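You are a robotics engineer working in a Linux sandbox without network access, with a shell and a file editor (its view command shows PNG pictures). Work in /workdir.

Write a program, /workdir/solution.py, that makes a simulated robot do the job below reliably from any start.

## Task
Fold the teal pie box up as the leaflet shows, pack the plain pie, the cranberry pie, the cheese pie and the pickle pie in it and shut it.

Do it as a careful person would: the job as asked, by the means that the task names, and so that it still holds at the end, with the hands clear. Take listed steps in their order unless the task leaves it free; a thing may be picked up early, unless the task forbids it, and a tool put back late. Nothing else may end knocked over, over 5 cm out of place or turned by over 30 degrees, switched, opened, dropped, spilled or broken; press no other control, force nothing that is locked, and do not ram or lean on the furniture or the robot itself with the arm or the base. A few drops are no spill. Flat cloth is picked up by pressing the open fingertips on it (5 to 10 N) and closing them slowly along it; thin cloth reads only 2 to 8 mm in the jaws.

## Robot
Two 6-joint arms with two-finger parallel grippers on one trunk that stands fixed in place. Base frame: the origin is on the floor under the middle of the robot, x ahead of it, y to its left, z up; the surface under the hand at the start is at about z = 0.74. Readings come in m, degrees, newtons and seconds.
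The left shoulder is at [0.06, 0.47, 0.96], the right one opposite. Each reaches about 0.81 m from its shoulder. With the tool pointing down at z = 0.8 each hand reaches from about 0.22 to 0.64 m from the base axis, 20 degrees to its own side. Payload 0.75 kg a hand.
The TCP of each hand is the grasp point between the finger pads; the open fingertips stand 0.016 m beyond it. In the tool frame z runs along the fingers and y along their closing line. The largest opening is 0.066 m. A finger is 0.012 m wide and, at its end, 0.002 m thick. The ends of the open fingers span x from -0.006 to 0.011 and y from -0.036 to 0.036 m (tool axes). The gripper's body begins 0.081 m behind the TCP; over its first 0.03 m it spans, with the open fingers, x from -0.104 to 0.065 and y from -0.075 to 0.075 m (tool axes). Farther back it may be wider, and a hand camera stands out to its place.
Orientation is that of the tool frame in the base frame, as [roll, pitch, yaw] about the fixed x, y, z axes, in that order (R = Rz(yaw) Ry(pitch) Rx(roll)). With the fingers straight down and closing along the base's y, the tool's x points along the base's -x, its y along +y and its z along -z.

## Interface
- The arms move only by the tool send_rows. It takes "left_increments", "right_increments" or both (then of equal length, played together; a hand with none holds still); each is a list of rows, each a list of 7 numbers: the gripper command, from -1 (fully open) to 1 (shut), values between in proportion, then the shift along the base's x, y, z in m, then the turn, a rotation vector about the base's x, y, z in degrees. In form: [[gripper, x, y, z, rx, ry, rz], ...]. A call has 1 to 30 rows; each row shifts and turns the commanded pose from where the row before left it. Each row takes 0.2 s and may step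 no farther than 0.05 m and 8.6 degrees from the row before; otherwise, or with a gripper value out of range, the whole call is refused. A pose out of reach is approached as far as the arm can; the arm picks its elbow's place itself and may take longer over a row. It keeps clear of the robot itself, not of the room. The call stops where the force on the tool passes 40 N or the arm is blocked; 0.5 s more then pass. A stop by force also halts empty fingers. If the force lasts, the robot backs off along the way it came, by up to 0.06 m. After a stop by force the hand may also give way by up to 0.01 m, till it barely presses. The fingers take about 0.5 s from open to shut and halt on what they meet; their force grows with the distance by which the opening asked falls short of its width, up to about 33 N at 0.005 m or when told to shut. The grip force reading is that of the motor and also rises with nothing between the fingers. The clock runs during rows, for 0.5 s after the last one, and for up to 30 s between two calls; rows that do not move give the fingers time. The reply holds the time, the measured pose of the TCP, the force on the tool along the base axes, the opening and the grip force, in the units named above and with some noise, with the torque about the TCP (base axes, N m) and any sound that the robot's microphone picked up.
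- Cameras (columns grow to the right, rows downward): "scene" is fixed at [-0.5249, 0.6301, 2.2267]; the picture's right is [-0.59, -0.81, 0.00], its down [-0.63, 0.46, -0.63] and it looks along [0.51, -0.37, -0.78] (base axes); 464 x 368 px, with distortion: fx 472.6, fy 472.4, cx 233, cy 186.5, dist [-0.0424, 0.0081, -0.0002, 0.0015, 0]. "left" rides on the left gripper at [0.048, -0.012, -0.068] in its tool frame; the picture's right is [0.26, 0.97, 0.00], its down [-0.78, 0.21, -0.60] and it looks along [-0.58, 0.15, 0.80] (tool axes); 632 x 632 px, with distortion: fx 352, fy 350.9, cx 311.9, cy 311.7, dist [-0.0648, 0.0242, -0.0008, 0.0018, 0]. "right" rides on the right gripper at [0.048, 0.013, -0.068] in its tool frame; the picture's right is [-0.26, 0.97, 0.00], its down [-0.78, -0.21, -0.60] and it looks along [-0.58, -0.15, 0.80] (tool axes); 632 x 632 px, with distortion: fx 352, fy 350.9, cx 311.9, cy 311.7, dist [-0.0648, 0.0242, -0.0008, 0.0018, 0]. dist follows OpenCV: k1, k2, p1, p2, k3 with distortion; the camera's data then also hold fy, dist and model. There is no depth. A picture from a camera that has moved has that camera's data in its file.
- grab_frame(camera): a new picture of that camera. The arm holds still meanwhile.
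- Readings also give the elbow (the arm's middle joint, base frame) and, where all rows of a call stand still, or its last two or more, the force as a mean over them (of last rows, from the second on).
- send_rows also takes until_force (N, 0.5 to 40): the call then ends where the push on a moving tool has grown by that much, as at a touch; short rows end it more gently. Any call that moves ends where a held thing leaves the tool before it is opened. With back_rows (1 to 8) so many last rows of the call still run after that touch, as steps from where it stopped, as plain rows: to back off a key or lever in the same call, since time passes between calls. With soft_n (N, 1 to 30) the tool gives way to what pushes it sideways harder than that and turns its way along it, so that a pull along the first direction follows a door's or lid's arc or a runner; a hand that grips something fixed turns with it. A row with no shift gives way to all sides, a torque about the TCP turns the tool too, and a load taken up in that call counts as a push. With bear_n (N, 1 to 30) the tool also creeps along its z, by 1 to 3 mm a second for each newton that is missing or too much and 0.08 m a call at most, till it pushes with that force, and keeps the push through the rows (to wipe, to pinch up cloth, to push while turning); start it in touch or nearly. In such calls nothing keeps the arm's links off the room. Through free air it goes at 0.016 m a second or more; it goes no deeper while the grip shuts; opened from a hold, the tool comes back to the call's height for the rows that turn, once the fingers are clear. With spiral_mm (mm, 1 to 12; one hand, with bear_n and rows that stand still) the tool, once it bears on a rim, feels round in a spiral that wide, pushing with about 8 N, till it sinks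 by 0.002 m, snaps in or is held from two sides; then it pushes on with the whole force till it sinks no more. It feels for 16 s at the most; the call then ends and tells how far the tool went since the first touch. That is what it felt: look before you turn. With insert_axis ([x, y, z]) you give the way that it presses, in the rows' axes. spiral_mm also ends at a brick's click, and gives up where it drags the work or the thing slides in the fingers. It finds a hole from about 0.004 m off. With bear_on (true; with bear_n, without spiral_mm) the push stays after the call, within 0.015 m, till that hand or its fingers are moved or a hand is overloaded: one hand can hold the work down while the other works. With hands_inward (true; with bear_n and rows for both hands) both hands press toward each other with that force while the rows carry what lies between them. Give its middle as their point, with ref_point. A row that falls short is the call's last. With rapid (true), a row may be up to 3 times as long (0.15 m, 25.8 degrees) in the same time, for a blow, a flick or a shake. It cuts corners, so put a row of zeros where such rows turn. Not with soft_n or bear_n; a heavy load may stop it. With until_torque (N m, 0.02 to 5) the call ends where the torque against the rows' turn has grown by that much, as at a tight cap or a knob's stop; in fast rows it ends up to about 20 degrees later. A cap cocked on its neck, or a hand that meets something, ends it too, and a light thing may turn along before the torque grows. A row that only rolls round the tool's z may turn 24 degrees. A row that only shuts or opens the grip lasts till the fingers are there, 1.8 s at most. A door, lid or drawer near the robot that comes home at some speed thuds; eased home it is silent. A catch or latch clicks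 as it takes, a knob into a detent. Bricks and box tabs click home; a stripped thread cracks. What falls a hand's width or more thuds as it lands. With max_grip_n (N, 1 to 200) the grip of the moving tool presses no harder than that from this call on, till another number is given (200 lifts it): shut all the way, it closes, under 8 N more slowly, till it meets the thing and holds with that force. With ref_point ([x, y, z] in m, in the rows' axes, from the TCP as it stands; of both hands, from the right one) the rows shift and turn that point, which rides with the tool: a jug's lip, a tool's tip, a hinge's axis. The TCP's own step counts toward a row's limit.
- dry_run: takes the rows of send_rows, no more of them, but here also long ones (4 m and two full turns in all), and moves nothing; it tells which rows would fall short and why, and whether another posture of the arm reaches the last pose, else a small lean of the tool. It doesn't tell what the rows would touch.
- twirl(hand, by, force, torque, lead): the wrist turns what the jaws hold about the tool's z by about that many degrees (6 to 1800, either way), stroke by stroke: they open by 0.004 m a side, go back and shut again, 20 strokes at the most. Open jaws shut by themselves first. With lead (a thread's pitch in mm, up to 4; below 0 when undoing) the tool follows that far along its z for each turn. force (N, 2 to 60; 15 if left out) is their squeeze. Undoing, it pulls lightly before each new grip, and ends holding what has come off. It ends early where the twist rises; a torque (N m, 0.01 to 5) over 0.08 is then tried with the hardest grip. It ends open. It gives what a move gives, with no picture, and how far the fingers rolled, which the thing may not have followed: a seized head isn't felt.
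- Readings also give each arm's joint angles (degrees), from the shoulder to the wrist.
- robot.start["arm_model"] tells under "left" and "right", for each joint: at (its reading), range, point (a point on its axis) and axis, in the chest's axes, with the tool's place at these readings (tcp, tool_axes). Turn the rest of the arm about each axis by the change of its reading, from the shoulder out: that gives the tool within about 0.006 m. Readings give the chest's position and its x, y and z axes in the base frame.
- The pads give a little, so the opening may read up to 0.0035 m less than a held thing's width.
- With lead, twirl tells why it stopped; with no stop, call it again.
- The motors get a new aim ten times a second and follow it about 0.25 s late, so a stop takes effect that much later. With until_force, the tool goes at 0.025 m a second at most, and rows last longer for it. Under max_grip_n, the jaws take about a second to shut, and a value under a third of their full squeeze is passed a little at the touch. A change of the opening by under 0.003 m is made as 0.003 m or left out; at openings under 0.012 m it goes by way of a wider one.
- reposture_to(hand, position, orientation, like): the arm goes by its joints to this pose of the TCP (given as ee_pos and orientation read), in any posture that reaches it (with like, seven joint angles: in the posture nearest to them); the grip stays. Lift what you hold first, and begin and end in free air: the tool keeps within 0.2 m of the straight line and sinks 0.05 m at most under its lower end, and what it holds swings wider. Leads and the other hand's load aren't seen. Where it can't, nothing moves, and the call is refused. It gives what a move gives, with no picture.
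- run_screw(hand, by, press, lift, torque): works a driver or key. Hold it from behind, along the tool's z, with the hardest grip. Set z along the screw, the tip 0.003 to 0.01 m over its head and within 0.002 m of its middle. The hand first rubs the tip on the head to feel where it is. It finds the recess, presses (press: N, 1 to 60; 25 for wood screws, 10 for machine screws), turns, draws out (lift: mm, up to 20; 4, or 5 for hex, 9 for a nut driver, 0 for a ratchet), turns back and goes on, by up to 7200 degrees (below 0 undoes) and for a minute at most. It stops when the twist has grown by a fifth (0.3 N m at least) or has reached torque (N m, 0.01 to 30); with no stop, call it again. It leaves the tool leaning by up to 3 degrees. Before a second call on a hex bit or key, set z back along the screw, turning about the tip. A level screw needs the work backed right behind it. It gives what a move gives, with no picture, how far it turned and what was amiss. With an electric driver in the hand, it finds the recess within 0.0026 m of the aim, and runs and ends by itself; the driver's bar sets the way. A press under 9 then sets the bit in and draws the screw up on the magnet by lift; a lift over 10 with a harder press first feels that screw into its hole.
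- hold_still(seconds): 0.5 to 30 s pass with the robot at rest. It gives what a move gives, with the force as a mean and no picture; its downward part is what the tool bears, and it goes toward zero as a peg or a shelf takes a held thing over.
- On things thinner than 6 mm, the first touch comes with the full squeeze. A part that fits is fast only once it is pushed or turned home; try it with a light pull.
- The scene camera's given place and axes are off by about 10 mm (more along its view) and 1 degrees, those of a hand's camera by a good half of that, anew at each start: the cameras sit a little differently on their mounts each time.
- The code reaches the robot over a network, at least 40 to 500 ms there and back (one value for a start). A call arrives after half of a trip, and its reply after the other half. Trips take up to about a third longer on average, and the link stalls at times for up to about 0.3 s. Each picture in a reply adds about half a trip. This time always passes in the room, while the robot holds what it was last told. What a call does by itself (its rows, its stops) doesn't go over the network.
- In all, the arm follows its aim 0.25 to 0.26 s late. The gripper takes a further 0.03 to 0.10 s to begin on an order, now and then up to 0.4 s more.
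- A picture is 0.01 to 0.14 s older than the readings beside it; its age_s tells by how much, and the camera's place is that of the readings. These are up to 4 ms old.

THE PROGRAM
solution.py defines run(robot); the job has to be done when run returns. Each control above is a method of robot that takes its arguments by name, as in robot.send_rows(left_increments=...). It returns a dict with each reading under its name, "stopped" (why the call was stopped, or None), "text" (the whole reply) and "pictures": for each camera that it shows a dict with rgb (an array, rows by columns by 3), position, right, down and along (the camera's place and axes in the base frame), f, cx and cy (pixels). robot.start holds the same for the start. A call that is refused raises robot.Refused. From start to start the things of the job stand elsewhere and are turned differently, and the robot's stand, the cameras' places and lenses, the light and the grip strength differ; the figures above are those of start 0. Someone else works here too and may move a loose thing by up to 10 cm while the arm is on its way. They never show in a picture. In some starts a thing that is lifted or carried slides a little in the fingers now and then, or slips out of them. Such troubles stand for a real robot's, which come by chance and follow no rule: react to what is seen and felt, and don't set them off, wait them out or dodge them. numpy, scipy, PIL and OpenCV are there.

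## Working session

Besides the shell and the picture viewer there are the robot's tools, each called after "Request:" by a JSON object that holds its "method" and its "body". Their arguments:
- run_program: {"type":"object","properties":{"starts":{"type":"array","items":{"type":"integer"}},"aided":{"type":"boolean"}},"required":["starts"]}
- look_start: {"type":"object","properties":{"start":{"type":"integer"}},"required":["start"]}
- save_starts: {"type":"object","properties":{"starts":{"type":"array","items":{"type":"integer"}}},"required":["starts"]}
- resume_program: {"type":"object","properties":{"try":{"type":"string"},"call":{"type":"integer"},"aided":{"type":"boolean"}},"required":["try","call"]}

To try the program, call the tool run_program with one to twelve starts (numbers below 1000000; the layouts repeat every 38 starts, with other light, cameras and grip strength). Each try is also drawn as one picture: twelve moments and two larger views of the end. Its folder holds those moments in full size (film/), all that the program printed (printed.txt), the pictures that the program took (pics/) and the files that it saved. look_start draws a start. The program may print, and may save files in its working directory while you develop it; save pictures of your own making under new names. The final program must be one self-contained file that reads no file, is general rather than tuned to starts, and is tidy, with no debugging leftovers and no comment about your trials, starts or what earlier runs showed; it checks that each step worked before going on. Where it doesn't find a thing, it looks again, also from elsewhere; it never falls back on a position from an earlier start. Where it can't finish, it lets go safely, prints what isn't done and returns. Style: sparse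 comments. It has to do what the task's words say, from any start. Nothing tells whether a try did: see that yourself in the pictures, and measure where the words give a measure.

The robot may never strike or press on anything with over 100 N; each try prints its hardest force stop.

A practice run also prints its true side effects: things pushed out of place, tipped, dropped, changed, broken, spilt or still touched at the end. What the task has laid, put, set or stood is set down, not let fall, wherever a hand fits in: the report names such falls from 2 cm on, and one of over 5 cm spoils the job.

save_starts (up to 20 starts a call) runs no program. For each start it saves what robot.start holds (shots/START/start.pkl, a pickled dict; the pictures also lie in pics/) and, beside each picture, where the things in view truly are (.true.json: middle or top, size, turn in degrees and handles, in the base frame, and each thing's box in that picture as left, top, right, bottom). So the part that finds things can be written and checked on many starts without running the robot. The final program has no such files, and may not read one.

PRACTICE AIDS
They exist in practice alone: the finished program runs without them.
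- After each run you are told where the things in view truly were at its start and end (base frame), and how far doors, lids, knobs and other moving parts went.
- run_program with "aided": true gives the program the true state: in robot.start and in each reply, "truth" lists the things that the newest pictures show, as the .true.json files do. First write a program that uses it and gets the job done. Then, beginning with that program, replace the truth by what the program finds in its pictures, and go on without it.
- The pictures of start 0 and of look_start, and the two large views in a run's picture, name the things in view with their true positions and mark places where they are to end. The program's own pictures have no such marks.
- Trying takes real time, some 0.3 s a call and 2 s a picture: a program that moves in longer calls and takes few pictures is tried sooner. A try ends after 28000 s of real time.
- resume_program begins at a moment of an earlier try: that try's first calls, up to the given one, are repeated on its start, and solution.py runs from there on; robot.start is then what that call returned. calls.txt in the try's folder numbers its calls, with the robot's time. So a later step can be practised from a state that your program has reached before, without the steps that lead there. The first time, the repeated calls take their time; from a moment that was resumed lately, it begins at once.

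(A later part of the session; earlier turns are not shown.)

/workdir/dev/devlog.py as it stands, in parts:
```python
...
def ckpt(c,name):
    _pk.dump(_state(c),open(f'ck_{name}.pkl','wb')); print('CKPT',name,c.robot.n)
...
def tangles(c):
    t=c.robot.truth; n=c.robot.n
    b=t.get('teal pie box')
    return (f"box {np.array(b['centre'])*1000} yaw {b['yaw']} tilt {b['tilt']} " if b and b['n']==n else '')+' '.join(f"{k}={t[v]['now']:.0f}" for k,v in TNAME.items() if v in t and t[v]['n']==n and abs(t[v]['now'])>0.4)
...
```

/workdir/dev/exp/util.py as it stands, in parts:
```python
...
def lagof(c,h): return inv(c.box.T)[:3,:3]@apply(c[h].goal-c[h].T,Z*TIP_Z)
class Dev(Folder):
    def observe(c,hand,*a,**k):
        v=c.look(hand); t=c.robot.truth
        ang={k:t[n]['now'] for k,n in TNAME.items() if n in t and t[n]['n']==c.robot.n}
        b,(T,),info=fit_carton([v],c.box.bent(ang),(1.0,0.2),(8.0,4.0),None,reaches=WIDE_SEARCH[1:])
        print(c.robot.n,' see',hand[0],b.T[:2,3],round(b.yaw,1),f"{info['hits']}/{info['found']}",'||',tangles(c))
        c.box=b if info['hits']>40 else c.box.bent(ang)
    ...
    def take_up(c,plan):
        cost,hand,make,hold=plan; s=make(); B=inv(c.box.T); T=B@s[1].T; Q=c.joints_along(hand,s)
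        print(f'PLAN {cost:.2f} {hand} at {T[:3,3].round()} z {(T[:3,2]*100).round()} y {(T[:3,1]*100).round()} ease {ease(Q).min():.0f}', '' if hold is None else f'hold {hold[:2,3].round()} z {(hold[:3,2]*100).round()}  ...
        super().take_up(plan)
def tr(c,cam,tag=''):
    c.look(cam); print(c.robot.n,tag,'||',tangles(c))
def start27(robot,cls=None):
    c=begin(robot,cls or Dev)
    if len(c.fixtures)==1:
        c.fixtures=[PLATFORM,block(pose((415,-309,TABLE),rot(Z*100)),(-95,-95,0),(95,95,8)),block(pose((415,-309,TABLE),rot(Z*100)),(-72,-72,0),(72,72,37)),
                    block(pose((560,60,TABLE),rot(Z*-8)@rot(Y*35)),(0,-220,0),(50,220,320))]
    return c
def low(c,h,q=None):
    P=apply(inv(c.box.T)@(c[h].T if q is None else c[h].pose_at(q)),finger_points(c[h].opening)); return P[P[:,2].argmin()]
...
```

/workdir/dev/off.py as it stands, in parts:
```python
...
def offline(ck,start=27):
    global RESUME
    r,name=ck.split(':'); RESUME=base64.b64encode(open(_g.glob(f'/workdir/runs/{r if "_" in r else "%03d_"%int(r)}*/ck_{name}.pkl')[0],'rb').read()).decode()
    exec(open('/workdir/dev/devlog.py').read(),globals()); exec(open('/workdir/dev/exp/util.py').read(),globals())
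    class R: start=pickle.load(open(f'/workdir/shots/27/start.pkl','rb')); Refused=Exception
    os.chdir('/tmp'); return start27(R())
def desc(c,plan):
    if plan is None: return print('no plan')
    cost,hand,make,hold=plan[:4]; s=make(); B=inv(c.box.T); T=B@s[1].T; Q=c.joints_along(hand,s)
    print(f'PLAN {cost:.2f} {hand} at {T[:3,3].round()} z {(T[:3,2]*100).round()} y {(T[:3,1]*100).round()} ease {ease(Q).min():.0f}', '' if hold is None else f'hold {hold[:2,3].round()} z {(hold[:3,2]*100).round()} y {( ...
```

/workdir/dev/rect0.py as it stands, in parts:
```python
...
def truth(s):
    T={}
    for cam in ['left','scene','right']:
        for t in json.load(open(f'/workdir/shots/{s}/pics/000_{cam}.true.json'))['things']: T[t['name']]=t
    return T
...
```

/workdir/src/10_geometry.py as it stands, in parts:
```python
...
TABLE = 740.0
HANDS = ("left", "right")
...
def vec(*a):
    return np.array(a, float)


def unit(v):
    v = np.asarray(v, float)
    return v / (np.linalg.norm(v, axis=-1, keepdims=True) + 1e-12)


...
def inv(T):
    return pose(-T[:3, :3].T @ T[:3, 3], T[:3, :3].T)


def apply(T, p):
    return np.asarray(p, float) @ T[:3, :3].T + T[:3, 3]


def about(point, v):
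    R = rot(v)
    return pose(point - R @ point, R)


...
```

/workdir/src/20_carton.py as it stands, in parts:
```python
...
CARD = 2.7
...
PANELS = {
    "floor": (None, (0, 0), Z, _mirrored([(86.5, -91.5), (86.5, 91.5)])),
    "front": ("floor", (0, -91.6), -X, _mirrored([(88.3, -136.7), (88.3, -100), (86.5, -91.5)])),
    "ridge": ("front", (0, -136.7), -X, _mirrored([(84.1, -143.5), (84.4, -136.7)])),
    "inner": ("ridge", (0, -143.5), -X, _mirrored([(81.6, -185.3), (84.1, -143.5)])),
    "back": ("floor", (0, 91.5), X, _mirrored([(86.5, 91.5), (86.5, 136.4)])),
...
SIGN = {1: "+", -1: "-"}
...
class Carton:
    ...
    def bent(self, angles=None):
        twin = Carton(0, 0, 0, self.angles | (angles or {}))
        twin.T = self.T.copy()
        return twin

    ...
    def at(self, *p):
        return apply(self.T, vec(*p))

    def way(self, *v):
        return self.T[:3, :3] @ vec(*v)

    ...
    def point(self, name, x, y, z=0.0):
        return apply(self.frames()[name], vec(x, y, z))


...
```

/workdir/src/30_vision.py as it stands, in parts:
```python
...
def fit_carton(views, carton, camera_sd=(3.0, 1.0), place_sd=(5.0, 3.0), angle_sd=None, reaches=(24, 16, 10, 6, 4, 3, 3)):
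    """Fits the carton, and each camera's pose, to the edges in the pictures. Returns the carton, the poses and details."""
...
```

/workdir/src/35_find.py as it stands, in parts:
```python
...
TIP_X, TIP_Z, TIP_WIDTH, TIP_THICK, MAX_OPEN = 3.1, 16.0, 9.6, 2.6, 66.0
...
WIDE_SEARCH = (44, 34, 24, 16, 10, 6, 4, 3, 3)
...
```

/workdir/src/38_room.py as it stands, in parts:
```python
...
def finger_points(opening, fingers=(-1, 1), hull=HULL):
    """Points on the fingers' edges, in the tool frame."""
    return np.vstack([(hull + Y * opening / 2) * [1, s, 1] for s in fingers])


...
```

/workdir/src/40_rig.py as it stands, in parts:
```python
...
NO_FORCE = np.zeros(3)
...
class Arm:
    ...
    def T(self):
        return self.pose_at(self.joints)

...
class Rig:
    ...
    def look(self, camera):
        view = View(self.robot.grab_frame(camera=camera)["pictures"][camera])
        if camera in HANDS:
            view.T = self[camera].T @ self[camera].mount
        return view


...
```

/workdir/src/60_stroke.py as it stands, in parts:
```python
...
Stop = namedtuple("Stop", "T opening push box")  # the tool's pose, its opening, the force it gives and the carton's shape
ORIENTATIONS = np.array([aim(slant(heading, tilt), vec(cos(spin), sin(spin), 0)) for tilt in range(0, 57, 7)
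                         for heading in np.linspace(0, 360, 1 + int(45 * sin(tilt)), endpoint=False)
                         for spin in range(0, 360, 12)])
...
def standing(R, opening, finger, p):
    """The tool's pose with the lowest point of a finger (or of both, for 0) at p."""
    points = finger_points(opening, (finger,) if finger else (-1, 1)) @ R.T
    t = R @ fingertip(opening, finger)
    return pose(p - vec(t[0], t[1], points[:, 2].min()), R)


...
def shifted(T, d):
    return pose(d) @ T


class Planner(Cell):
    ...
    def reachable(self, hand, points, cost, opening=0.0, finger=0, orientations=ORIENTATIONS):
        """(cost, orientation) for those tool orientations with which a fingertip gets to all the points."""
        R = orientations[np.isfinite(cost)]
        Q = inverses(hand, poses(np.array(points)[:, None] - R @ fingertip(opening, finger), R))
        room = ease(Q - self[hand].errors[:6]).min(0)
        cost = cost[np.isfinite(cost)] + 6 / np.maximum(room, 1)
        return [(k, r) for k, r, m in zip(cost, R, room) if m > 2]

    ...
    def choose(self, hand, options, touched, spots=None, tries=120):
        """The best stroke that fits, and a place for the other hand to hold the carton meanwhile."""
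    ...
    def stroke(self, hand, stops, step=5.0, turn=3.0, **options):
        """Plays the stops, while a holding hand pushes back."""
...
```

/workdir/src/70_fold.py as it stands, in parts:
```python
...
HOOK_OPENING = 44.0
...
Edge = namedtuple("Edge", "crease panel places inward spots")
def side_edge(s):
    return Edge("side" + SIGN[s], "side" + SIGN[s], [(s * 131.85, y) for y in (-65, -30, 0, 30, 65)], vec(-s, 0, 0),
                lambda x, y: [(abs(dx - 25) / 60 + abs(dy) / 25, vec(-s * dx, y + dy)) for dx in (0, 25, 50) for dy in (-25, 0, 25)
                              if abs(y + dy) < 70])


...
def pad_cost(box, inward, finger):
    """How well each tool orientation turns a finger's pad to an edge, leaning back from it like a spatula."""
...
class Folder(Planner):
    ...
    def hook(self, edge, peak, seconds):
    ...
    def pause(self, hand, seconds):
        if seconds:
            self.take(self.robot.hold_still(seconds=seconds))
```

```bash
cd /workdir; cat src/60_stroke.py src/70_fold.py dev/exp/util.py dev/exp/e2.py dev/devlog.py dev/build.py dev/off.py
```

```text
# ---------------------------------------------------------------- planning strokes

Stop = namedtuple("Stop", "T opening push box")  # the tool's pose, its opening, the force it gives and the carton's shape
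ORIENTATIONS = np.array([aim(slant(heading, tilt), vec(cos(spin), sin(spin), 0)) for tilt in range(0, 57, 7)
                         for heading in np.linspace(0, 360, 1 + int(45 * sin(tilt)), endpoint=False)
                         for spin in range(0, 360, 12)])
HOLDS = np.array([rot(Z * spin) @ rot(Y * tilt) @ aim(-Z, X) for spin in range(0, 360, 15) for tilt in range(-48, 49, 8)])
HOLD_FORCE = 20.0


def standing(R, opening, finger, p):
    """The tool's pose with the lowest point of a finger (or of both, for 0) at p."""
    points = finger_points(opening, (finger,) if finger else (-1, 1)) @ R.T
    t = R @ fingertip(opening, finger)
    return pose(p - vec(t[0], t[1], points[:, 2].min()), R)


def touching(box, name, u, v, R, opening, finger, gap=0.0):
    """The tool's pose with a fingertip over the point (u, v) of a panel, so that the finger just meets its outer face."""
    F = box.frames()[name]
    T = pose(apply(F, vec(u, v, 0)) - R @ fingertip(opening, finger), R)
    P = apply(inv(F) @ T, finger_points(opening, (finger,) if finger else (-1, 1), FINE_HULL))
    lines = EDGE_LINES[NAMES.index(name)]
    over = (P[:, :2] @ lines[:, :2].T + lines[:, 2] < 0.3).all(1)
    return pose(-F[:3, 2] * (P[over, 2].max(initial=0) + CARD / 2 + gap)) @ T


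def shifted(T, d):
    return pose(d) @ T


class Planner(Cell):
    """Chooses how the hands stand for a stroke, and plays it."""

    def __init__(self, robot):
        super().__init__(robot)
        self.holding = {}

    def reachable(self, hand, points, cost, opening=0.0, finger=0, orientations=ORIENTATIONS):
        """(cost, orientation) for those tool orientations with which a fingertip gets to all the points."""
        R = orientations[np.isfinite(cost)]
        Q = inverses(hand, poses(np.array(points)[:, None] - R @ fingertip(opening, finger), R))
        room = ease(Q - self[hand].errors[:6]).min(0)
        cost = cost[np.isfinite(cost)] + 6 / np.maximum(room, 1)
        return [(k, r) for k, r, m in zip(cost, R, room) if m > 2]

    def joints_along(self, hand, stops):
        Q = inverses(hand, np.array([s.T for s in stops]))
        smooth = np.abs(np.diff(Q, axis=0)).max(initial=0) < 90
        return Q if smooth and ease(Q - self[hand].error_at(Q[len(Q) // 2])).min() > 2 else None

    def room_along(self, hand, Q, stops, touched):
        """The least gap, beyond what is needed, between the arm and all that it is not to touch on its way."""
        least, n = np.inf, len(BALLS)
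        for q, stop in zip(Q, stops):
            P, radius = (a[..., 2:, :] if a.ndim > 1 else a[2:] for a in body(hand, q, stop.opening))
            P, n = P[0], len(BALLS) - 2
            least = min(least, gap_to_blocks(P, radius, self.fixtures).min() - 7, (P[:n, 2] - radius[:n]).min() - TABLE - 6,
                        gap_to_blocks(P[:n], radius[:n], panel_blocks(stop.box)).min() - 5,
                        gap_to_blocks(P[n:], 0, panel_blocks(stop.box, touched)).min() - 3)
            if least < 0:
                break
        return least

    def hold_options(self, hand, spots):
        """Ways to press a panel on the table with both open fingertips, best first, as (cost, pose in the box frame)."""
        options = []
        for k, spot in spots:
            cost = k + 0.3 * (1 + HOLDS[:, 2, 2])
            options += [(c, inv(self.box.T) @ standing(R, MAX_OPEN, 0, self.box.at(*spot, CARD))) for c, R in self.reachable(
                hand, [self.box.at(*spot, CARD), self.box.at(*spot, 40)], cost, MAX_OPEN, 0, HOLDS)]
        options.sort(key=lambda o: o[0])
        now = self.holding.get(hand)
        if now is not None and any(np.linalg.norm(apply(now, fingertip(0))[:2] - spot) < 6 for _, spot in spots):
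            options.insert(0, (0, now))
        return options

    def choose(self, hand, options, touched, spots=None, tries=120):
        """The best stroke that fits, and a place for the other hand to hold the carton meanwhile."""
        mate = self.other(hand)
        holds = self.hold_options(mate, spots) if spots else []
        if spots and not holds:
            return None
        if holds:
            held = np.array([self.box.T @ T for _, T in holds])
            bodies, radius = body(mate, inverses(mate, held), MAX_OPEN)
            n = len(BALLS)
            fits = (gap_to_blocks(bodies[:, 2:], radius[2:], self.fixtures).min(1) > 8) & \
                   ((bodies[:, :n, 2] - radius[:n]).min(1) > TABLE + 8)
        plans = []
        for cost, make in sorted(options, key=lambda o: o[0])[:tries]:
            if len(plans) >= 5 or plans and cost > min(p[0] for p in plans):
                break
            stops = make()
            Q = self.joints_along(hand, stops)
            room = -1 if Q is None else self.room_along(hand, Q, stops, touched)
            if room < 0:
                continue
            cost += 2 / (room + 2)
            if not holds:
                plans.append((cost, hand, make, None))
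                continue
            swept = [body(hand, q, s.opening) for q, s in zip(Q, stops)]
            P, r = np.vstack([p[0, COARSE] for p, _ in swept]), np.concatenate([r[COARSE] for _, r in swept])
            shapes = [s.box for s in stops[::3] + stops[-1:]]
            raised = [b for box in shapes for b in panel_blocks(box, box.lying())]
            index = np.flatnonzero(fits)
            for chunk in np.array_split(index, len(index) // 25 + 1):
                chunk = chunk[gap_between(bodies[chunk][:, COARSE], radius[COARSE], P, r).min(1, initial=np.inf) > 22]
                chunk = chunk[gap_to_blocks(bodies[chunk], radius, raised).min(1, initial=np.inf) > 8]
                if len(chunk):
                    plans.append((cost + holds[chunk[0]][0], hand, make, holds[chunk[0]][1]))
                    break
        return min(plans, key=lambda p: p[0], default=None)

    def let_go(self, hand):
        if self.holding.pop(hand, None) is not None:
            self.move(hand, [self[hand].T, shifted(self[hand].T, Z * 12), shifted(self[hand].T, Z * 35)], step=8)

    def arrange(self, goals):
        """Brings one or both hands to (pose, opening) through free air, getting the other arm out of the way if need be."""
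        joints = {h: self[h].joints_for(T) for h, (T, _) in goals.items()}
        order = list(goals)
        if len(order) == 2 and self.clearance(order[0], joints[order[0]], blocks=[])[0] < 25:
            order.reverse()
        for hand in order:
            mate = self.other(hand)
            if mate not in self.holding and self.clearance(hand, joints[hand], blocks=[], table=False)[0] < 4:
                self.park(mate)
            self.go(hand, joints[hand], goals[hand][1], margin=20)

    def take_up(self, plan):
        """Sets the holding hand down and brings the working hand to the start of its stroke."""
        _, hand, make, hold = plan
        mate, first = self.other(hand), make()[0]
        self.let_go(hand)
        if hold is None or hold is not self.holding.get(mate):
            self.let_go(mate)
        if hold is not None and mate not in self.holding:
            T = self.box.T @ hold
            self.arrange({mate: (shifted(T, Z * 35), MAX_OPEN), hand: (first.T, first.opening)})
            self.move(mate, [shifted(T, Z * 8), T, (T, -Z * HOLD_FORCE)], step=6)
            self.holding[mate] = hold
        else:
            self.arrange({hand: (first.T, first.opening)})

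    def stroke(self, hand, stops, step=5.0, turn=3.0, **options):
        """Plays the stops, while a holding hand pushes back."""
        track, start = [], None
        for stop in stops:
            track += self.track(hand, [(stop.T, stop.push)], stop.opening, step, turn, start)
            start = track[-1]
        tracks, mate = {hand: track}, self[self.other(hand)]
        if mate.hand in self.holding:
            tracks[mate.hand] = [(mate.aimed, mate.grip, -Z * HOLD_FORCE - 0.6 * push * [1, 1, 0]) for _, _, push in track]
        self.play(tracks, **options)
# ---------------------------------------------------------------- folding

CREASE_TORQUE = 0.85  # N mm for each mm of crease
SPRING_BACK = 35.0
HOOK_OPENING = 44.0

# A free edge by which a crease is folded: the panel it belongs to, places along it, the way to the crease, where to hold.
Edge = namedtuple("Edge", "crease panel places inward spots")


def side_edge(s):
    return Edge("side" + SIGN[s], "side" + SIGN[s], [(s * 131.85, y) for y in (-65, -30, 0, 30, 65)], vec(-s, 0, 0),
                lambda x, y: [(abs(dx - 25) / 60 + abs(dy) / 25, vec(-s * dx, y + dy)) for dx in (0, 25, 50) for dy in (-25, 0, 25)
                              if abs(y + dy) < 70])


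FRONT_EDGE = Edge("front", "inner", [(x, -185.3) for x in (-18, 0, 18)], Y,
                  lambda x, y: [(abs(dx) / 40 + abs(v - 40) / 200, vec(x + dx, v)) for dx in (-25, 0) for v in (10, 50, 90, 125)])


def pad_cost(box, inward, finger):
    """How well each tool orientation turns a finger's pad to an edge, leaning back from it like a spatula."""
    pad = -finger * ORIENTATIONS[:, :, 1]
    lean = np.degrees(np.arcsin(pad[:, 2]))
    askew = np.degrees(np.arccos(np.clip(unit(pad[:, :2]) @ box.way(*inward)[:2], -1, 1)))
    roll = np.degrees(np.arcsin(np.abs(ORIENTATIONS[:, 2, 0])))
    return np.where((lean > 16) & (lean < 38) & (askew < 26), ((lean - 27) / 14) ** 2 + (askew / 22) ** 2 + (roll / 45) ** 2, np.inf)


def crease_force(box, crease, p, length):
    """The force at p that keeps a crease yielding."""
    F = box.frames()[crease]
    axis = F[:3, :3] @ PANELS[crease][2]
    way = np.cross(axis, p - apply(F, vec(*PANELS[crease][1], 0)))
    return way * CREASE_TORQUE * length / (way @ way)


def nip_stops(box, edge, place, R, finger, top, preload):
    """A fingertip presses on the cut edge of a flat panel and takes it up by friction."""
    inward, start = box.way(*edge.inward), box.angles[edge.crease]
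    p = box.point(edge.panel, *place) * [1, 1, 0] + Z * TABLE

    def stop(p, push=NO_FORCE, shape=box):
        return Stop(standing(R, HOOK_OPENING, finger, p), HOOK_OPENING, push, shape)

    stops = [stop(p - inward * 11 + Z * 32), stop(p - inward * 7), stop(p - inward * 7, -Z * 3), stop(p, inward - Z * 2),
             stop(p, inward * preload - Z * 2)]
    for angle in np.linspace(0, top, 7)[1:]:
        shape = box.bent({edge.crease: angle})
        p = shape.point(edge.panel, *place, -CARD / 2)
        along = shape.frames()[edge.panel][:3, :3] @ edge.inward
        stops.append(stop(p, along * preload + crease_force(shape, edge.crease, p, 176) * min(angle / 35, 0.7), shape))
    return stops + [stop(p, NO_FORCE, shape), stop(p - inward * 22, NO_FORCE, box), stop(p - inward * 22 + Z * 15, NO_FORCE, box)]


def hooked(box, edge, place, R, finger, gap=0.0, depth=13.0):
    """The tool's pose with a finger reaching round a panel's free edge to its outer face."""
    F = box.frames()[edge.panel][:3, :3]
    pad = -finger * R[:, 1]
    share = pad @ F[:, 2] if pad @ F @ edge.inward > 0 else 1.0
    for d in np.arange(depth, -1, -1.0):
        u, v = place + edge.inward[:2] * d * share
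        T = touching(box, edge.panel, u, v, R, HOOK_OPENING, finger)
        if apply(T, finger_points(HOOK_OPENING))[:, 2].min() > TABLE + 0.5:
            break
    return shifted(T, -box.way(*edge.inward) * gap)


def hook_stops(box, edge, place, R, finger, peak):
    """A finger gets under a panel that stands ajar and folds it to the peak angle. The last four stops let it go."""
    start = box.angles[edge.crease]
    first = hooked(box, edge, place, R, finger, 7)
    stops = [Stop(shifted(first, Z * 32), HOOK_OPENING, NO_FORCE, box), Stop(first, HOOK_OPENING, NO_FORCE, box)]
    for angle in np.linspace(start, peak, int((peak - start) / 10) + 2):
        shape = box.bent({edge.crease: angle})
        T = hooked(shape, edge, place, R, finger)
        force = crease_force(shape, edge.crease, apply(T, fingertip(HOOK_OPENING, finger)), 176)
        stops.append(Stop(T, HOOK_OPENING, force * min((angle - start) / 30, 1), shape))
    rest = max(peak - SPRING_BACK - 22, 10)
    for angle, share in ((peak - (peak - rest) / 3, 0.5), ((peak + 2 * rest) / 3, 0), (rest, 0)):
        shape = box.bent({edge.crease: angle})
        stops.append(Stop(hooked(shape, edge, place, R, finger, 5 * (angle == rest)), HOOK_OPENING, stops[-1].push * share, shape))
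    return stops + [Stop(shifted(stops[-1].T, Z * 40 - box.way(*edge.inward) * 4), HOOK_OPENING, NO_FORCE, shape)]


class Folder(Planner):
    def plan_edge(self, edge, stops, angles, **how):
        """The best plan, over hands, fingers and places, for a stroke on a free edge."""
        plans = []
        for hand in HANDS:
            for place in edge.places:
                points = [self.box.bent({edge.crease: a}).point(edge.panel, *place) for a in angles]
                options = [(cost, lambda R=inv(self.box.T)[:3, :3] @ R, finger=finger, place=place:
                            stops(self.box, edge, place, self.box.T[:3, :3] @ R, finger, **how))
                           for finger in (1, -1)
                           for cost, R in self.reachable(hand, points, pad_cost(self.box, edge.inward, finger), HOOK_OPENING, finger)]
                if options:
                    plans.append((min(o[0] for o in options), hand, options, place))
        best = None
        for least, hand, options, place in sorted(plans, key=lambda p: p[0]):
            if best is None or least < best[0]:
                plan = self.choose(hand, options, [edge.panel], edge.spots(*place), 40)
                best = plan if plan and (best is None or plan[0] < best[0]) else best
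        if best is None:
            raise Trouble(f"no way to reach the {edge.crease} panel")
        return best

    def nip(self, edge, top, preload, seconds=0):
        plan = self.plan_edge(edge, nip_stops, (0, top), top=top, preload=preload)
        self.take_up(plan)
        self.observe(plan[1])
        hand, stops = plan[1], plan[2]()
        for part in (stops[1:3], stops[3:4], stops[4:5]):
            self.stroke(hand, part, step=3.5)
        self.stroke(hand, stops[5:-3], step=3)
        self.pause(hand, seconds)
        self.stroke(hand, stops[-3:])
        self.observe(hand)

    def hook(self, edge, peak, seconds):
        plan = self.plan_edge(edge, hook_stops, (self.box.angles[edge.crease], 60, peak), peak=peak)
        self.take_up(plan)
        self.observe(plan[1])
        stops = plan[2]()
        self.stroke(plan[1], stops[:-4])
        self.pause(plan[1], seconds)
        self.stroke(plan[1], stops[-4:], step=7)
        self.observe(plan[1])

    def pause(self, hand, seconds):
        if seconds:
            self.take(self.robot.hold_still(seconds=seconds))
import time as _t
def lagof(c,h): return inv(c.box.T)[:3,:3]@apply(c[h].goal-c[h].T,Z*TIP_Z)
class Dev(Folder):
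    def observe(c,hand,*a,**k):
        v=c.look(hand); t=c.robot.truth
        ang={k:t[n]['now'] for k,n in TNAME.items() if n in t and t[n]['n']==c.robot.n}
        b,(T,),info=fit_carton([v],c.box.bent(ang),(1.0,0.2),(8.0,4.0),None,reaches=WIDE_SEARCH[1:])
        print(c.robot.n,' see',hand[0],b.T[:2,3],round(b.yaw,1),f"{info['hits']}/{info['found']}",'||',tangles(c))
        c.box=b if info['hits']>40 else c.box.bent(ang)
    def pause(c,hand,seconds):
        tr(c,hand,f'  peak lag {lagof(c,hand)}'); super().pause(hand,seconds)
    def take_up(c,plan):
        cost,hand,make,hold=plan; s=make(); B=inv(c.box.T); T=B@s[1].T; Q=c.joints_along(hand,s)
        print(f'PLAN {cost:.2f} {hand} at {T[:3,3].round()} z {(T[:3,2]*100).round()} y {(T[:3,1]*100).round()} ease {ease(Q).min():.0f}', '' if hold is None else f'hold {hold[:2,3].round()} z {(hold[:3,2]*100).round()} y {(hold[:2,1]*100).round()}', f'cpu {_t.process_time():.0f}')
        super().take_up(plan)
def tr(c,cam,tag=''):
    c.look(cam); print(c.robot.n,tag,'||',tangles(c))
def start27(robot,cls=None):
    c=begin(robot,cls or Dev)
    if len(c.fixtures)==1:
        c.fixtures=[PLATFORM,block(pose((415,-309,TABLE),rot(Z*100)),(-95,-95,0),(95,95,8)),block(pose((415,-309,TABLE),rot(Z*100)),(-72,-72,0),(72,72,37)),
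                    block(pose((560,60,TABLE),rot(Z*-8)@rot(Y*35)),(0,-220,0),(50,220,320))]
    return c
def low(c,h,q=None):
    P=apply(inv(c.box.T)@(c[h].T if q is None else c[h].pose_at(q)),finger_points(c[h].opening)); return P[P[:,2].argmin()]
def slow(c,h,stops,step=3.5):
    for s in stops:
        c.stroke(h,[s],step=step); print('   ',low(c,h),'aim',low(c,h,c[h].aimed),'push',inv(c.box.T)[:3,:3]@s.push,'dq',(c[h].aimed-c[h].joints).round(2).tolist(),f'o {c[h].opening:.1f}')
def run(robot):
    c=start27(robot)
    for h in HANDS: c[h].finger=0
    c.let_go('left'); c.park('left'); h='right'; W=c.box.way
    R0=rot(X*25)@aim(-Z,-Y); y0=-40; b=14
    if ease(inverses(h,pose(c.box.at(100,y0,20),c.box.T[:3,:3]@R0)[None]))[0]<5: R0=R0@rot(Z*180)
    H=-1 if R0[0,1]>0 else 1
    def at(psi,o,z=0,dx=0): return standing(c.box.T[:3,:3]@rot(-Y*psi)@R0,o,H,c.box.at(86.5-b+dx,y0,CARD+z))
    for Fr in (10,14,18):
        c.arrange({h:(at(-3,66,30),66)}); c.observe(h); print('FR',Fr)
        c[h].finger=0
        c.stroke(h,[Stop(at(-3,66,5),66,NO_FORCE,0),Stop(at(-3,66),66,NO_FORCE,0),Stop(at(-3,66),66,-Z*18,0)],step=4)
        tips=lambda:[apply(inv(c.box.T)@c[h].T,finger_points(c[h].opening,(f,)))[:4].min(0)[[0,2]] for f in (H,-H)]
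        print(' down',tips())
        c[h].finger=H*0.6
        c.stroke(h,[Stop(at(-3,66),48,-Z*22+W(-2,0,0),0)]*5,max_grip_n=Fr); o=c[h].opening
        print(' squeezed',tips(),o)
        c[h].finger=H; T0=at(-3,66); hp=apply(T0,fingertip(o,H)); dx=apply(inv(c.box.T),hp)[0]-(86.5-b); bb=o-46.5
        for th in (8,14,20,28,36):
            v=vec(bb+46.5*cos(th),45.3*sin(th)-2.5); psi=atan(v[1],v[0])
            c.stroke(h,[Stop(at(psi,np.linalg.norm(v),0,dx),48,-Z*22+W(-2,0,0),0)],turn=1.5); c.look(h)
            print(f'  aim {th} psi {psi:.0f}',tips(),f'o {c[h].opening:.1f}',tangles(c))
            if c[h].opening<50: break
        T=c[h].goal
        c.stroke(h,[Stop(T,66,-Z*5,0),Stop(T,66,NO_FORCE,0),Stop(shifted(T,Z*30),66,NO_FORCE,0)]); c.observe(h)
        if c.box.angles['side+']>7: break
    ckpt(c,'nip')
import pickle as _pk, base64 as _b64
np.set_printoptions(precision=1, suppress=True, linewidth=200)
class Logged:
    def __init__(s, robot):
        s.robot, s.start, s.Refused, s.f, s.n, s.truth, s.note = robot, robot.start, robot.Refused, open('log.pkl', 'wb'), 0, {}, None
        s.put('start', {}, robot.start)
    def put(s, name, kw, r):
        for t in r.get('truth', []) or []: s.truth[t['name'].replace('teal pie box ', '')] = dict(t, n=s.n)
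        r = dict(r); r['pictures'] = {k: dict(c, rgb=cv2.imencode('.png', c['rgb'])[1].ravel()) for k, c in r.get('pictures', {}).items()}
        _pk.dump(dict(name=name, kw=kw, reply=r, n=s.n, note=s.note() if s.note else None), s.f); s.f.flush()
    def __getattr__(s, name):
        def call(**kw):
            r = getattr(s.robot, name)(**kw); s.n += 1; s.put(name, kw, r); return r
        return call
def _state(c):
    d={k:v for k,v in c.__dict__.items() if k not in ('robot','arms','box')}
    d['arms']={h:dict(c[h].__dict__) for h in HANDS}; d['box']=None if c.box is None else (c.box.T,dict(c.box.angles)); d['n']=c.robot.n; d['truth']=c.robot.truth
    return d
def ckpt(c,name):
    _pk.dump(_state(c),open(f'ck_{name}.pkl','wb')); print('CKPT',name,c.robot.n)
def begin(robot,cls=None):
    robot=Logged(robot); c=(cls or Cell)(robot)
    if RESUME:
        d=_pk.loads(_b64.b64decode(RESUME)); robot.n=d.pop('n'); robot.truth=d.pop('truth')
        for h,a in d.pop('arms').items(): c[h].__dict__.update(a)
        T,ang=d.pop('box'); c.box=Carton(0,0,0,ang); c.box.T=T; c.__dict__.update(d)
    robot.note=lambda:dict(box=None if c.box is None else (c.box.T.copy(),dict(c.box.angles)),**{h:dict(errors=c[h].errors,mount=c[h].mount,aimed=c[h].aimed,command=c[h].command) for h in HANDS})
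    return c
TNAME={'side-':'left side','side+':'right side','fear-':'left front ear','fear+':'right front ear','bear-':'left back ear','bear+':'right back ear','front':'front wall','ridge':'wall top','inner':'inner wall','back':'back wall','lid':'lid','wing-':'left lid wing','wing+':'right lid wing','flap':'lid flap'}
def tangles(c):
    t=c.robot.truth; n=c.robot.n
    b=t.get('teal pie box')
    return (f"box {np.array(b['centre'])*1000} yaw {b['yaw']} tilt {b['tilt']} " if b and b['n']==n else '')+' '.join(f"{k}={t[v]['now']:.0f}" for k,v in TNAME.items() if v in t and t[v]['n']==n and abs(t[v]['now'])>0.4)
FING={}
def show(c,tag,cam=None):
    if cam: c.look(cam)
    s=' | '.join(f"{h[0]} tip {apply(inv(c.box.T),c[h].tip(FING.get(h,0)))} lag {inv(c.box.T)[:3,:3]@apply(c[h].goal-c[h].T,Z*TIP_Z)} F {inv(c.box.T)[:3,:3]@c[h].force}" for h in HANDS if np.abs(c[h].aimed-PARK).max()>1)
    print(c.robot.n,tag,s,'||',tangles(c) if cam else '')
"""build.py [EXP [RUN:CKPT]]"""
import sys, glob, base64, pickle
parts=[open(f).read() for f in sorted(glob.glob('/workdir/src/*.py'))]
if len(sys.argv)>1:
    res=''
    if len(sys.argv)>2:
        r,name=sys.argv[2].split(':'); f=glob.glob(f'/workdir/runs/{r if "_" in r else "%03d_"%int(r)}*/ck_{name}.pkl')[0]; b=open(f,'rb').read(); res=base64.b64encode(b).decode()
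        print('resume',f,'call',pickle.loads(b)['n'])
    parts.append(f'RESUME="{res}"\n'+open('/workdir/dev/devlog.py').read()); parts.append(open('/workdir/dev/exp/util.py').read()); parts.append(open(f'/workdir/dev/exp/{sys.argv[1]}.py').read())
open('/workdir/solution.py','w').write('\n\n'.join(p.rstrip('\n')+'\n' for p in parts))
compile(open('/workdir/solution.py').read(),'solution.py','exec')
"""offline planning test: loads a checkpoint without a robot"""
exec(open('/workdir/dev/lib.py').read())
import base64,time
def offline(ck,start=27):
    global RESUME
    r,name=ck.split(':'); RESUME=base64.b64encode(open(_g.glob(f'/workdir/runs/{r if "_" in r else "%03d_"%int(r)}*/ck_{name}.pkl')[0],'rb').read()).decode()
    exec(open('/workdir/dev/devlog.py').read(),globals()); exec(open('/workdir/dev/exp/util.py').read(),globals())
    class R: start=pickle.load(open(f'/workdir/shots/27/start.pkl','rb')); Refused=Exception
    os.chdir('/tmp'); return start27(R())
def desc(c,plan):
    if plan is None: return print('no plan')
    cost,hand,make,hold=plan[:4]; s=make(); B=inv(c.box.T); T=B@s[1].T; Q=c.joints_along(hand,s)
    print(f'PLAN {cost:.2f} {hand} at {T[:3,3].round()} z {(T[:3,2]*100).round()} y {(T[:3,1]*100).round()} ease {ease(Q).min():.0f}', '' if hold is None else f'hold {hold[:2,3].round()} z {(hold[:3,2]*100).round()} y {(hold[:2,1]*100).round()}')
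```

```bash
cd /workdir
cat > dev/exp/e2.py <<'E'
def heaved(box,crease,angle):
    b=box.bent({crease:angle}); _,pivot,axis,_=PANELS[crease]
    b.T=box.T@about(vec(*pivot,CARD/2),-axis*(angle-box.angles[crease])); return b
def heave_stops(box, edge, place, R, finger, top, preload):
    inward = box.way(*edge.inward)
    p = box.point(edge.panel, *place) * [1, 1, 0] + Z * TABLE
    def stop(p, push=NO_FORCE, shape=box):
        return Stop(standing(R, HOOK_OPENING, finger, p), HOOK_OPENING, push, shape)
    stops = [stop(p - inward * 11 + Z * 32), stop(p - inward * 7), stop(p - inward * 7, -Z * 3), stop(p, inward - Z * 2), stop(p, inward * preload - Z * 2)]
    for angle in np.r_[np.linspace(0, top, 7)[1:],np.linspace(top,12,4)[1:]]:
        shape = heaved(box,edge.crease,angle)
        p = shape.point(edge.panel, *place, -CARD / 2)
        stops.append(stop(p, shape.way(*edge.inward) * preload + shape.way(0,0,1) * min(angle / 15, 1), shape))
    return stops + [stop(p, NO_FORCE, shape), stop(p - inward * 22, NO_FORCE, shape), stop(p - inward * 22 + Z * 15, NO_FORCE, shape)]
def run(robot):
    global MAX_OPEN
    c=start27(robot)
    for h in HANDS: c[h].finger=0
    s=1
    e=Edge('side'+SIGN[-s],'side'+SIGN[s],[(s*131.85,y) for y in (-65,-30,0)],vec(-s,0,0),lambda x,y:[(0,vec(-s*108,y))])
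    old=c.box.bent
    plans=[]
    for place in e.places[:1]:
        pts=[heaved(c.box,e.crease,a).point(e.panel,*place) for a in (0,25,45)]
        options=[(cost,lambda R=inv(c.box.T)[:3,:3]@R,finger=finger:heave_stops(c.box,e,place,c.box.T[:3,:3]@R,finger,45,6)) for finger in (1,-1) for cost,R in c.reachable('right',pts,pad_cost(c.box,e.inward,finger),HOOK_OPENING,finger)]
        plan=c.choose('right',options,[e.panel],e.spots(*place),40)
    c.take_up(plan); c.observe('right'); h='right'; stops=plan[2]()
    ckpt(c,'ready')
    for part in (stops[1:3], stops[3:4], stops[4:5]):
        c.stroke(h, part, step=3.5)
    print('pre',low(c,h),lagof(c,h))
    for k in range(5,11):
        c.stroke(h,stops[k:k+1],step=3.5); tr(c,h,f'{low(c,h)} lag {lagof(c,h)}')
        t=c.robot.truth['teal pie box']
        if t['n']==c.robot.n and t['tilt']<2: 
            c.stroke(h,[Stop(shifted(c[h].T,Z*20),44,NO_FORCE,0)]); return
    c.pause(h,5)
    c.stroke(h,stops[11:],step=5); c.observe(h); tr(c,'left')
    ckpt(c,'nip')
E
python3 dev/build.py e2 22:ready; cat > /tmp/t.py <<'E'
exec(open('/workdir/dev/off.py').read())
c=offline('22:ready')
exec(open('/workdir/dev/exp/e2.py').read())
for h in HANDS: c[h].finger=0
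s=1
e=Edge('side'+SIGN[-s],'side'+SIGN[s],[(s*131.85,y) for y in (-65,-30,0)],vec(-s,0,0),lambda x,y:[(0,vec(-s*108,y))])
for place in e.places:
    pts=[heaved(c.box,e.crease,a).point(e.panel,*place) for a in (0,25,45)]; print(pts)
    options=[(cost,lambda R=inv(c.box.T)[:3,:3]@R,finger=finger:heave_stops(c.box,e,place,c.box.T[:3,:3]@R,finger,45,6)) for finger in (1,-1) for cost,R in c.reachable('right',pts,pad_cost(c.box,e.inward,finger),HOOK_OPENING,finger)]
    desc(c,c.choose('right',options,[e.panel],e.spots(*place),40))
E
python3 /tmp/t.py
```

```text
resume /workdir/runs/022_start27/ck_ready.pkl call 32
[array([480.7, -29.3, 741.4]), array([460.6, -25.3, 833.6]), array([417.9, -16.9, 895.7])]
PLAN 1.42 right at [123. -73.  24.] z [-30.  49. -82.] y [ 91. -11. -40.] ease 11 hold [-109.  -65.] z [-14.   1. -99.] y [  -7. -100.]
[array([487.5,   5. , 741.4]), array([467.4,   9. , 833.6]), array([424.8,  17.5, 895.7])]
PLAN 1.71 right at [123. -40.  23.] z [-29.  60. -74.] y [ 89. -11. -44.] ease 7 hold [-105.  -29.] z [   0.    0. -100.] y [-19.  98.]
[array([493.3,  34.4, 741.4]), array([473.3,  38.4, 833.6]), array([430.6,  46.9, 895.7])]
PLAN 2.17 right at [124.  -7.  26.] z [-21.  72. -66.] y [-90.  11.  41.] ease 6 hold [-109.   -0.] z [-14.  -3. -99.] y [ 19. -98.]
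```

```bash
cd /workdir; python3 - <<'E'
s=open('src/60_stroke.py').read()
s=s.replace('HOLD_FORCE = 20.0','HOLD_FORCE, HOLD_OPENING = 20.0, 66.0')
a=s.index('def hold_options'); s=s[:a]+s[a:].replace('MAX_OPEN','HOLD_OPENING')
open('src/60_stroke.py','w').write(s)
s=open('dev/exp/e2.py').read()
s=s.replace('global MAX_OPEN','global HOLD_OPENING; HOLD_OPENING=0.0')
open('dev/exp/e2.py','w').write(s)
E
python3 dev/build.py e2 22:ready
```

```text
resume /workdir/runs/022_start27/ck_ready.pkl call 32
```

Request:
{"method": "resume_program", "body": {"try": "022_start27", "call": 32, "aided": true}}

```text
start 27: the program ran to its end; ended at 121 s after 15 calls; force stops 0; side effects: pie box left side is still touched; picture: runs/027_start27/film.png
truly, at the start (base frame, m): teal pie box middle [0.365, 0.06, 0.741], turned -12.0 degrees; plain pie middle [0.466, -0.345, 0.76], turned 100.0 degrees; teal pie box inside top [0.366, 0.062, 0.743], turned -12.0 degrees; cranberry pie middle [0.45, -0.258, 0.76], turned 140.0 degrees; cheese pie middle [0.379, -0.36, 0.76], turned -180.0 degrees; pickle pie middle [0.363, -0.274, 0.76], turned -140.0 degrees; teal pie box left front ear middle [0.235, -0.032, 0.741], turned to -0.0 degrees (shut 90.0, open 0.0); teal pie box left side middle [0.258, 0.082, 0.741], turned to 0.0 degrees (shut 90.0, open 0.0); teal pie box front wall middle [0.342, -0.052, 0.741], turned to -0.0 degrees (shut 90.0, open 0.0); teal pie box wall top middle [0.337, -0.077, 0.741], turned to 0.0 degrees (shut 90.0, open 0.0); teal pie box inner wall middle [0.332, -0.102, 0.741], turned to 0.0 degrees (shut 90.0, open 0.0); pie tray middle [0.415, -0.309, 0.744], turned 100.0 degrees; teal pie box right front ear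 middle [0.449, -0.076, 0.741], turned to -0.0 degrees (shut 90.0, open 0.0); teal pie box left back ear middle [0.281, 0.194, 0.741], turned to 0.0 degrees (shut 90.0, open 0.0); teal pie box right side middle [0.472, 0.039, 0.741], turned to 0.0 degrees (shut 90.0, open 0.0); teal pie box back wall middle [0.388, 0.172, 0.741], turned to -0.0 degrees (shut 90.0, open 0.0)
truly, at the end (base frame, m): teal pie box middle [0.366, 0.06, 0.742], turned -12.0 degrees; plain pie middle [0.466, -0.345, 0.76], turned 100.0 degrees; teal pie box inside top [0.366, 0.061, 0.743], turned -12.0 degrees; cranberry pie middle [0.45, -0.258, 0.76], turned 140.0 degrees; cheese pie middle [0.379, -0.36, 0.76], turned -180.0 degrees; pickle pie middle [0.363, -0.274, 0.76], turned -140.0 degrees; teal pie box left front ear middle [0.236, -0.033, 0.742], turned to 0.3 degrees (shut 90.0, open 0.0); teal pie box left side middle [0.259, 0.082, 0.741], turned to -0.0 degrees (shut 90.0, open 0.0); teal pie box front wall middle [0.343, -0.052, 0.742], turned to 0.4 degrees (shut 90.0, open 0.0); teal pie box wall top middle [0.338, -0.078, 0.742], turned to -0.0 degrees (shut 90.0, open 0.0); teal pie box right front ear middle [0.449, -0.077, 0.742], turned to 0.6 degrees (shut 90.0, open 0.0); teal pie box right side middle [0.473, 0.037, 0.742], turned to 0.6 degrees (shut 90.0, open 0.0); teal pie box inner wall middle [0.333, -0.103, 0.742], turned to -0.0 degrees (shut 90.0, open 0.0); teal pie box left back ear middle [0.282, 0.193, 0.742], turned to 0.0 degrees (shut 90.0, open 0.0); teal pie box back wall middle [0.389, 0.171, 0.742], turned to -0.0 degrees (shut 90.0, open 0.0); teal pie box right back ear middle [0.496, 0.149, 0.742], turned to 0.5 degrees (shut 90.0, open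 0.0)
truly, parts that move: teal pie box left front ear turns from 90 (shut) to 0 (open) degrees: -0 at the start, -0 to 0.3 on the way, 0.3 at the end; teal pie box left side turns from 90 (shut) to 0 (open) degrees: 0 at the start, 0 to 13.9 on the way, -0 at the end; teal pie box front wall turns from 90 (shut) to 0 (open) degrees: -0 at the start, -0 to 1.6 on the way, 0.4 at the end; teal pie box wall top turns from 90 (shut) to 0 (open) degrees: 0 at the start, 0 to 0 on the way, -0 at the end; teal pie box inner wall turns from 90 (shut) to 0 (open) degrees: 0 at the start, 0 to 0 on the way, -0 at the end; teal pie box right front ear turns from 90 (shut) to 0 (open) degrees: -0 at the start, -0 to 0.6 on the way, 0.6 at the end; teal pie box left back ear turns from 90 (shut) to 0 (open) degrees: 0 at the start, 0 to 0 on the way, 0 at the end; teal pie box right side turns from 90 (shut) to 0 (open) degrees: 0 at the start, 0 to 3.6 on the way, 0.6 at the end
PLAN 1.38 right at [123. -73.  24.] z [-30.  49. -82.] y [ 91. -11. -40.] ease 11 hold [-105.  -61.] z [ -8. -12. -99.] y [-83.  56.] cpu 1
37  see r [364.  60.] -11.2 127/129 || box [365.  60. 742.] yaw -12.0 tilt 0 
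CKPT ready 37
pre [134.3 -71.1   0.2] [-0.8  1.8 -0.3]
42 [132.5 -72.1  28.3] lag [-0.8  2.8  0. ] || box [365.  60. 753.] yaw -12.0 tilt 7 side-=7 side+=2 front=1 back=2
44 [127.2 -72.4  56. ] lag [-1.   3.   0.4] || box [363.  60. 763.] yaw -12.0 tilt 14 side-=14 side+=4 front=2 back=4
46 [ 85.4 -57.6  79.8] lag [ 31.4 -10.7   3.5] || box [366.  60. 742.] yaw -12.0 tilt 0 side+=1 fear+=1 bear+=0
```

```bash
cd /workdir
cat > dev/exp/e2.py <<'E'
def lean_cost(box, inward, finger, want):
    pad = -finger * ORIENTATIONS[:, :, 1]
    lean = np.degrees(np.arcsin(pad[:, 2]))
    askew = np.degrees(np.arccos(np.clip(unit(pad[:, :2]) @ box.way(*inward)[:2], -1, 1)))
    roll = np.degrees(np.arcsin(np.abs(ORIENTATIONS[:, 2, 0])))
    return np.where((abs(lean-want)<5) & (askew < 12), ((lean - want) / 5) ** 2 + (askew / 10) ** 2 + (roll / 45) ** 2, np.inf)
def height(c,h):
    v=c.look(h); b,(T,),info=fit_carton([v],c.box,(3.0,1.0),(0.01,0.01),None,reaches=WIDE_SEARCH[2:])
    P=apply(inv(c.box.T)@T@inv(c[h].mount),finger_points(c[h].opening)); return P[P[:,2].argmin()].round(2).tolist(),low(c,h).round(2).tolist(),info['hits']
def run(robot):
    c=start27(robot); W=c.box.way
    for h in HANDS: c[h].finger=0
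    e=side_edge(1); place=(131.85,-75); h='right'
    def stops(R,f):
        S=lambda x,y,z,push=NO_FORCE:Stop(standing(R,44,f,c.box.at(x,y,z)),44,push,c.box)
        return [S(143,-80,32),S(139,-80,0),S(139,-80,0,-Z*3),S(139,-80,0,-Z*12),S(139,-80,0,-Z*22),S(132,-80,0,-Z*22+W(-12,0,0)),S(132,-65,0,-Z*22+W(-12,6,0)),S(132,-50,0,-Z*22+W(-12,6,0)),S(132,-35,0,-Z*22+W(-12,6,0))]
    options=[(cost,lambda R=R,f=f:stops(R,f)) for f in (1,-1) for cost,R in c.reachable(h,[c.box.at(132,-80,0),c.box.at(132,-35,0)],lean_cost(c.box,e.inward,f,15),44,f)]
    plan=c.choose(h,options,['side+','fear+'],e.spots(131,-40),40)
    c.take_up(plan); c.observe(h); s=plan[2]()
    for k,stop in enumerate(s[1:]):
        c.stroke(h,[stop],step=3.5); print(k,height(c,h),c[h].force,tangles(c))
    T=c[h].T
    c.stroke(h,[Stop(T,44,NO_FORCE,0),Stop(shifted(T,W(15,0,20)),44,NO_FORCE,0)])
E
python3 dev/build.py e2 22:ready
```

```text
resume /workdir/runs/022_start27/ck_ready.pkl call 32
```

Request:
{"method": "resume_program", "body": {"try": "022_start27", "call": 32, "aided": true}}

```text
start 27: the program crashed; ended at 118 s after 16 calls; force stops 1, the hardest at 41 N; side effects: pie box right side is still touched; picture: runs/028_start27/film.png
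truly, at the start (base frame, m): teal pie box middle [0.365, 0.06, 0.741], turned -12.0 degrees; plain pie middle [0.466, -0.345, 0.76], turned 100.0 degrees; teal pie box inside top [0.366, 0.062, 0.743], turned -12.0 degrees; cranberry pie middle [0.45, -0.258, 0.76], turned 140.0 degrees; cheese pie middle [0.379, -0.36, 0.76], turned -180.0 degrees; pickle pie middle [0.363, -0.274, 0.76], turned -140.0 degrees; teal pie box left front ear middle [0.235, -0.032, 0.741], turned to -0.0 degrees (shut 90.0, open 0.0); teal pie box left side middle [0.258, 0.082, 0.741], turned to 0.0 degrees (shut 90.0, open 0.0); teal pie box front wall middle [0.342, -0.052, 0.741], turned to -0.0 degrees (shut 90.0, open 0.0); teal pie box wall top middle [0.337, -0.077, 0.741], turned to 0.0 degrees (shut 90.0, open 0.0); teal pie box inner wall middle [0.332, -0.102, 0.741], turned to 0.0 degrees (shut 90.0, open 0.0); pie tray middle [0.415, -0.309, 0.744], turned 100.0 degrees; teal pie box right front ear middle [0.449, -0.076, 0.741], turned to -0.0 degrees (shut 90.0, open 0.0); teal pie box left back ear middle [0.281, 0.194, 0.741], turned to 0.0 degrees (shut 90.0, open 0.0); teal pie box right side middle [0.472, 0.039, 0.741], turned to 0.0 degrees (shut 90.0, open 0.0); teal pie box back wall middle [0.388, 0.172, 0.741], turned to -0.0 degrees (shut 90.0, open 0.0)
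truly, at the end (base frame, m): teal pie box middle [0.365, 0.062, 0.742], turned -11.0 degrees; plain pie middle [0.466, -0.345, 0.76], turned 100.0 degrees; teal pie box inside top [0.365, 0.063, 0.743], turned -11.0 degrees; cheese pie middle [0.379, -0.36, 0.76], turned -180.0 degrees; teal pie box right front ear middle [0.45, -0.074, 0.742], turned to 0.3 degrees (shut 90.0, open 0.0); teal pie box front wall middle [0.343, -0.051, 0.742], turned to 0.0 degrees (shut 90.0, open 0.0); teal pie box left side middle [0.258, 0.082, 0.742], turned to 0.0 degrees (shut 90.0, open 0.0); teal pie box right side middle [0.472, 0.041, 0.741], turned to -0.0 degrees (shut 90.0, open 0.0); teal pie box wall top middle [0.338, -0.076, 0.742], turned to 0.0 degrees (shut 90.0, open 0.0); teal pie box left front ear middle [0.236, -0.032, 0.742], turned to 0.0 degrees (shut 90.0, open 0.0); teal pie box inner wall middle [0.333, -0.101, 0.742], turned to 0.0 degrees (shut 90.0, open 0.0); teal pie box back wall middle [0.387, 0.174, 0.742], turned to -0.0 degrees (shut 90.0, open 0.0); teal pie box left back ear middle [0.28, 0.194, 0.742], turned to 0.0 degrees (shut 90.0, open 0.0); teal pie box right back ear middle [0.493, 0.152, 0.742], turned to 0.0 degrees (shut 90.0, open 0.0); pie tray middle [0.415, -0.309, 0.744], turned 100.0 degrees; teal pie box lid middle [0.407, 0.281, 0.742], turned to 0.0 degrees (shut 90.0, open 0.0)
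truly, parts that move: teal pie box left front ear turns from 90 (shut) to 0 (open) degrees: -0 at the start, -0 to -0 on the way, 0 at the end; teal pie box left side turns from 90 (shut) to 0 (open) degrees: 0 at the start, 0 to 0 on the way, 0 at the end; teal pie box front wall turns from 90 (shut) to 0 (open) degrees: -0 at the start, -0 to -0 on the way, 0 at the end; teal pie box wall top turns from 90 (shut) to 0 (open) degrees: 0 at the start, 0 to 0 on the way, 0 at the end; teal pie box inner wall turns from 90 (shut) to 0 (open) degrees: 0 at the start, 0 to 0 on the way, 0 at the end; teal pie box right front ear turns from 90 (shut) to 0 (open) degrees: -0 at the start, -0 to 0.3 on the way, 0.3 at the end; teal pie box left back ear turns from 90 (shut) to 0 (open) degrees: 0 at the start, 0 to 0 on the way, 0 at the end; teal pie box right side turns from 90 (shut) to 0 (open) degrees: 0 at the start, 0 to 0 on the way, -0 at the end
PLAN 1.94 right at [120. -89.  21.] z [-18.  54. -82.] y [ 95. -11. -28.] ease 12 hold [-26. -35.] z [  3. -14. -99.] y [-98. -19.] cpu 1
37  see r [363.6  60.4] -11.3 99/100 || box [365.  60. 741.] yaw -12.0 tilt 0 
0 ([139.77, -84.85, 1.11], [139.91, -84.81, 0.14], 91) [ 0.6 -0.3  3.1] box [365.  60. 741.] yaw -12.0 tilt 0 
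1 ([139.74, -84.96, 0.78], [140.04, -84.74, 0.07], 94) [-4.9 -4.3  9.5] box [365.  60. 741.] yaw -12.0 tilt 0 
2 ([139.82, -84.95, 0.72], [139.94, -84.68, -0.13], 88) [ 0.5 -0.7 17.4] box [365.  60. 741.] yaw -12.0 tilt 0 
3 ([139.73, -85.07, 0.48], [139.98, -84.7, -0.23], 86) [ 1.   1.1 25.9] box [365.  60. 741.] yaw -12.0 tilt 0 
4 ([132.95, -89.2, 0.58], [133.13, -88.8, 0.52], 90) [19.3  1.4 10.8] box [365.  60. 741.] yaw -12.0 tilt 0 
Traceback (most recent call last):
  File "solution.py", line 1317, in run
    c.stroke(h,[stop],step=3.5); print(k,height(c,h),c[h].force,tangles(c))
    ~~~~~~~~^^^^^^^^^^^^^^^^^^^
  File "solution.py", line 1089, in stroke
    self.play(tracks, **options)
    ~~~~~~~~~^^^^^^^^^^^^^^^^^^^
  File "solution.py", line 728, in play
    self.take(self.robot.send_rows(**rows, **options))
    ~~~~~~~~~^^^^^^^^^^^^^^^^^^^^^^^^^^^^^^^^^^^^^^^^^
  File "solution.py", line 720, in take
    raise Trouble(f"the move was stopped: {reply['stopped']}")
<run_path>.Trouble: the move was stopped: stopped in row 4 (right hand): the force on the tool passed its limit at 41 N (the readings are from after the stop); the commanded pose is now the measured one
```

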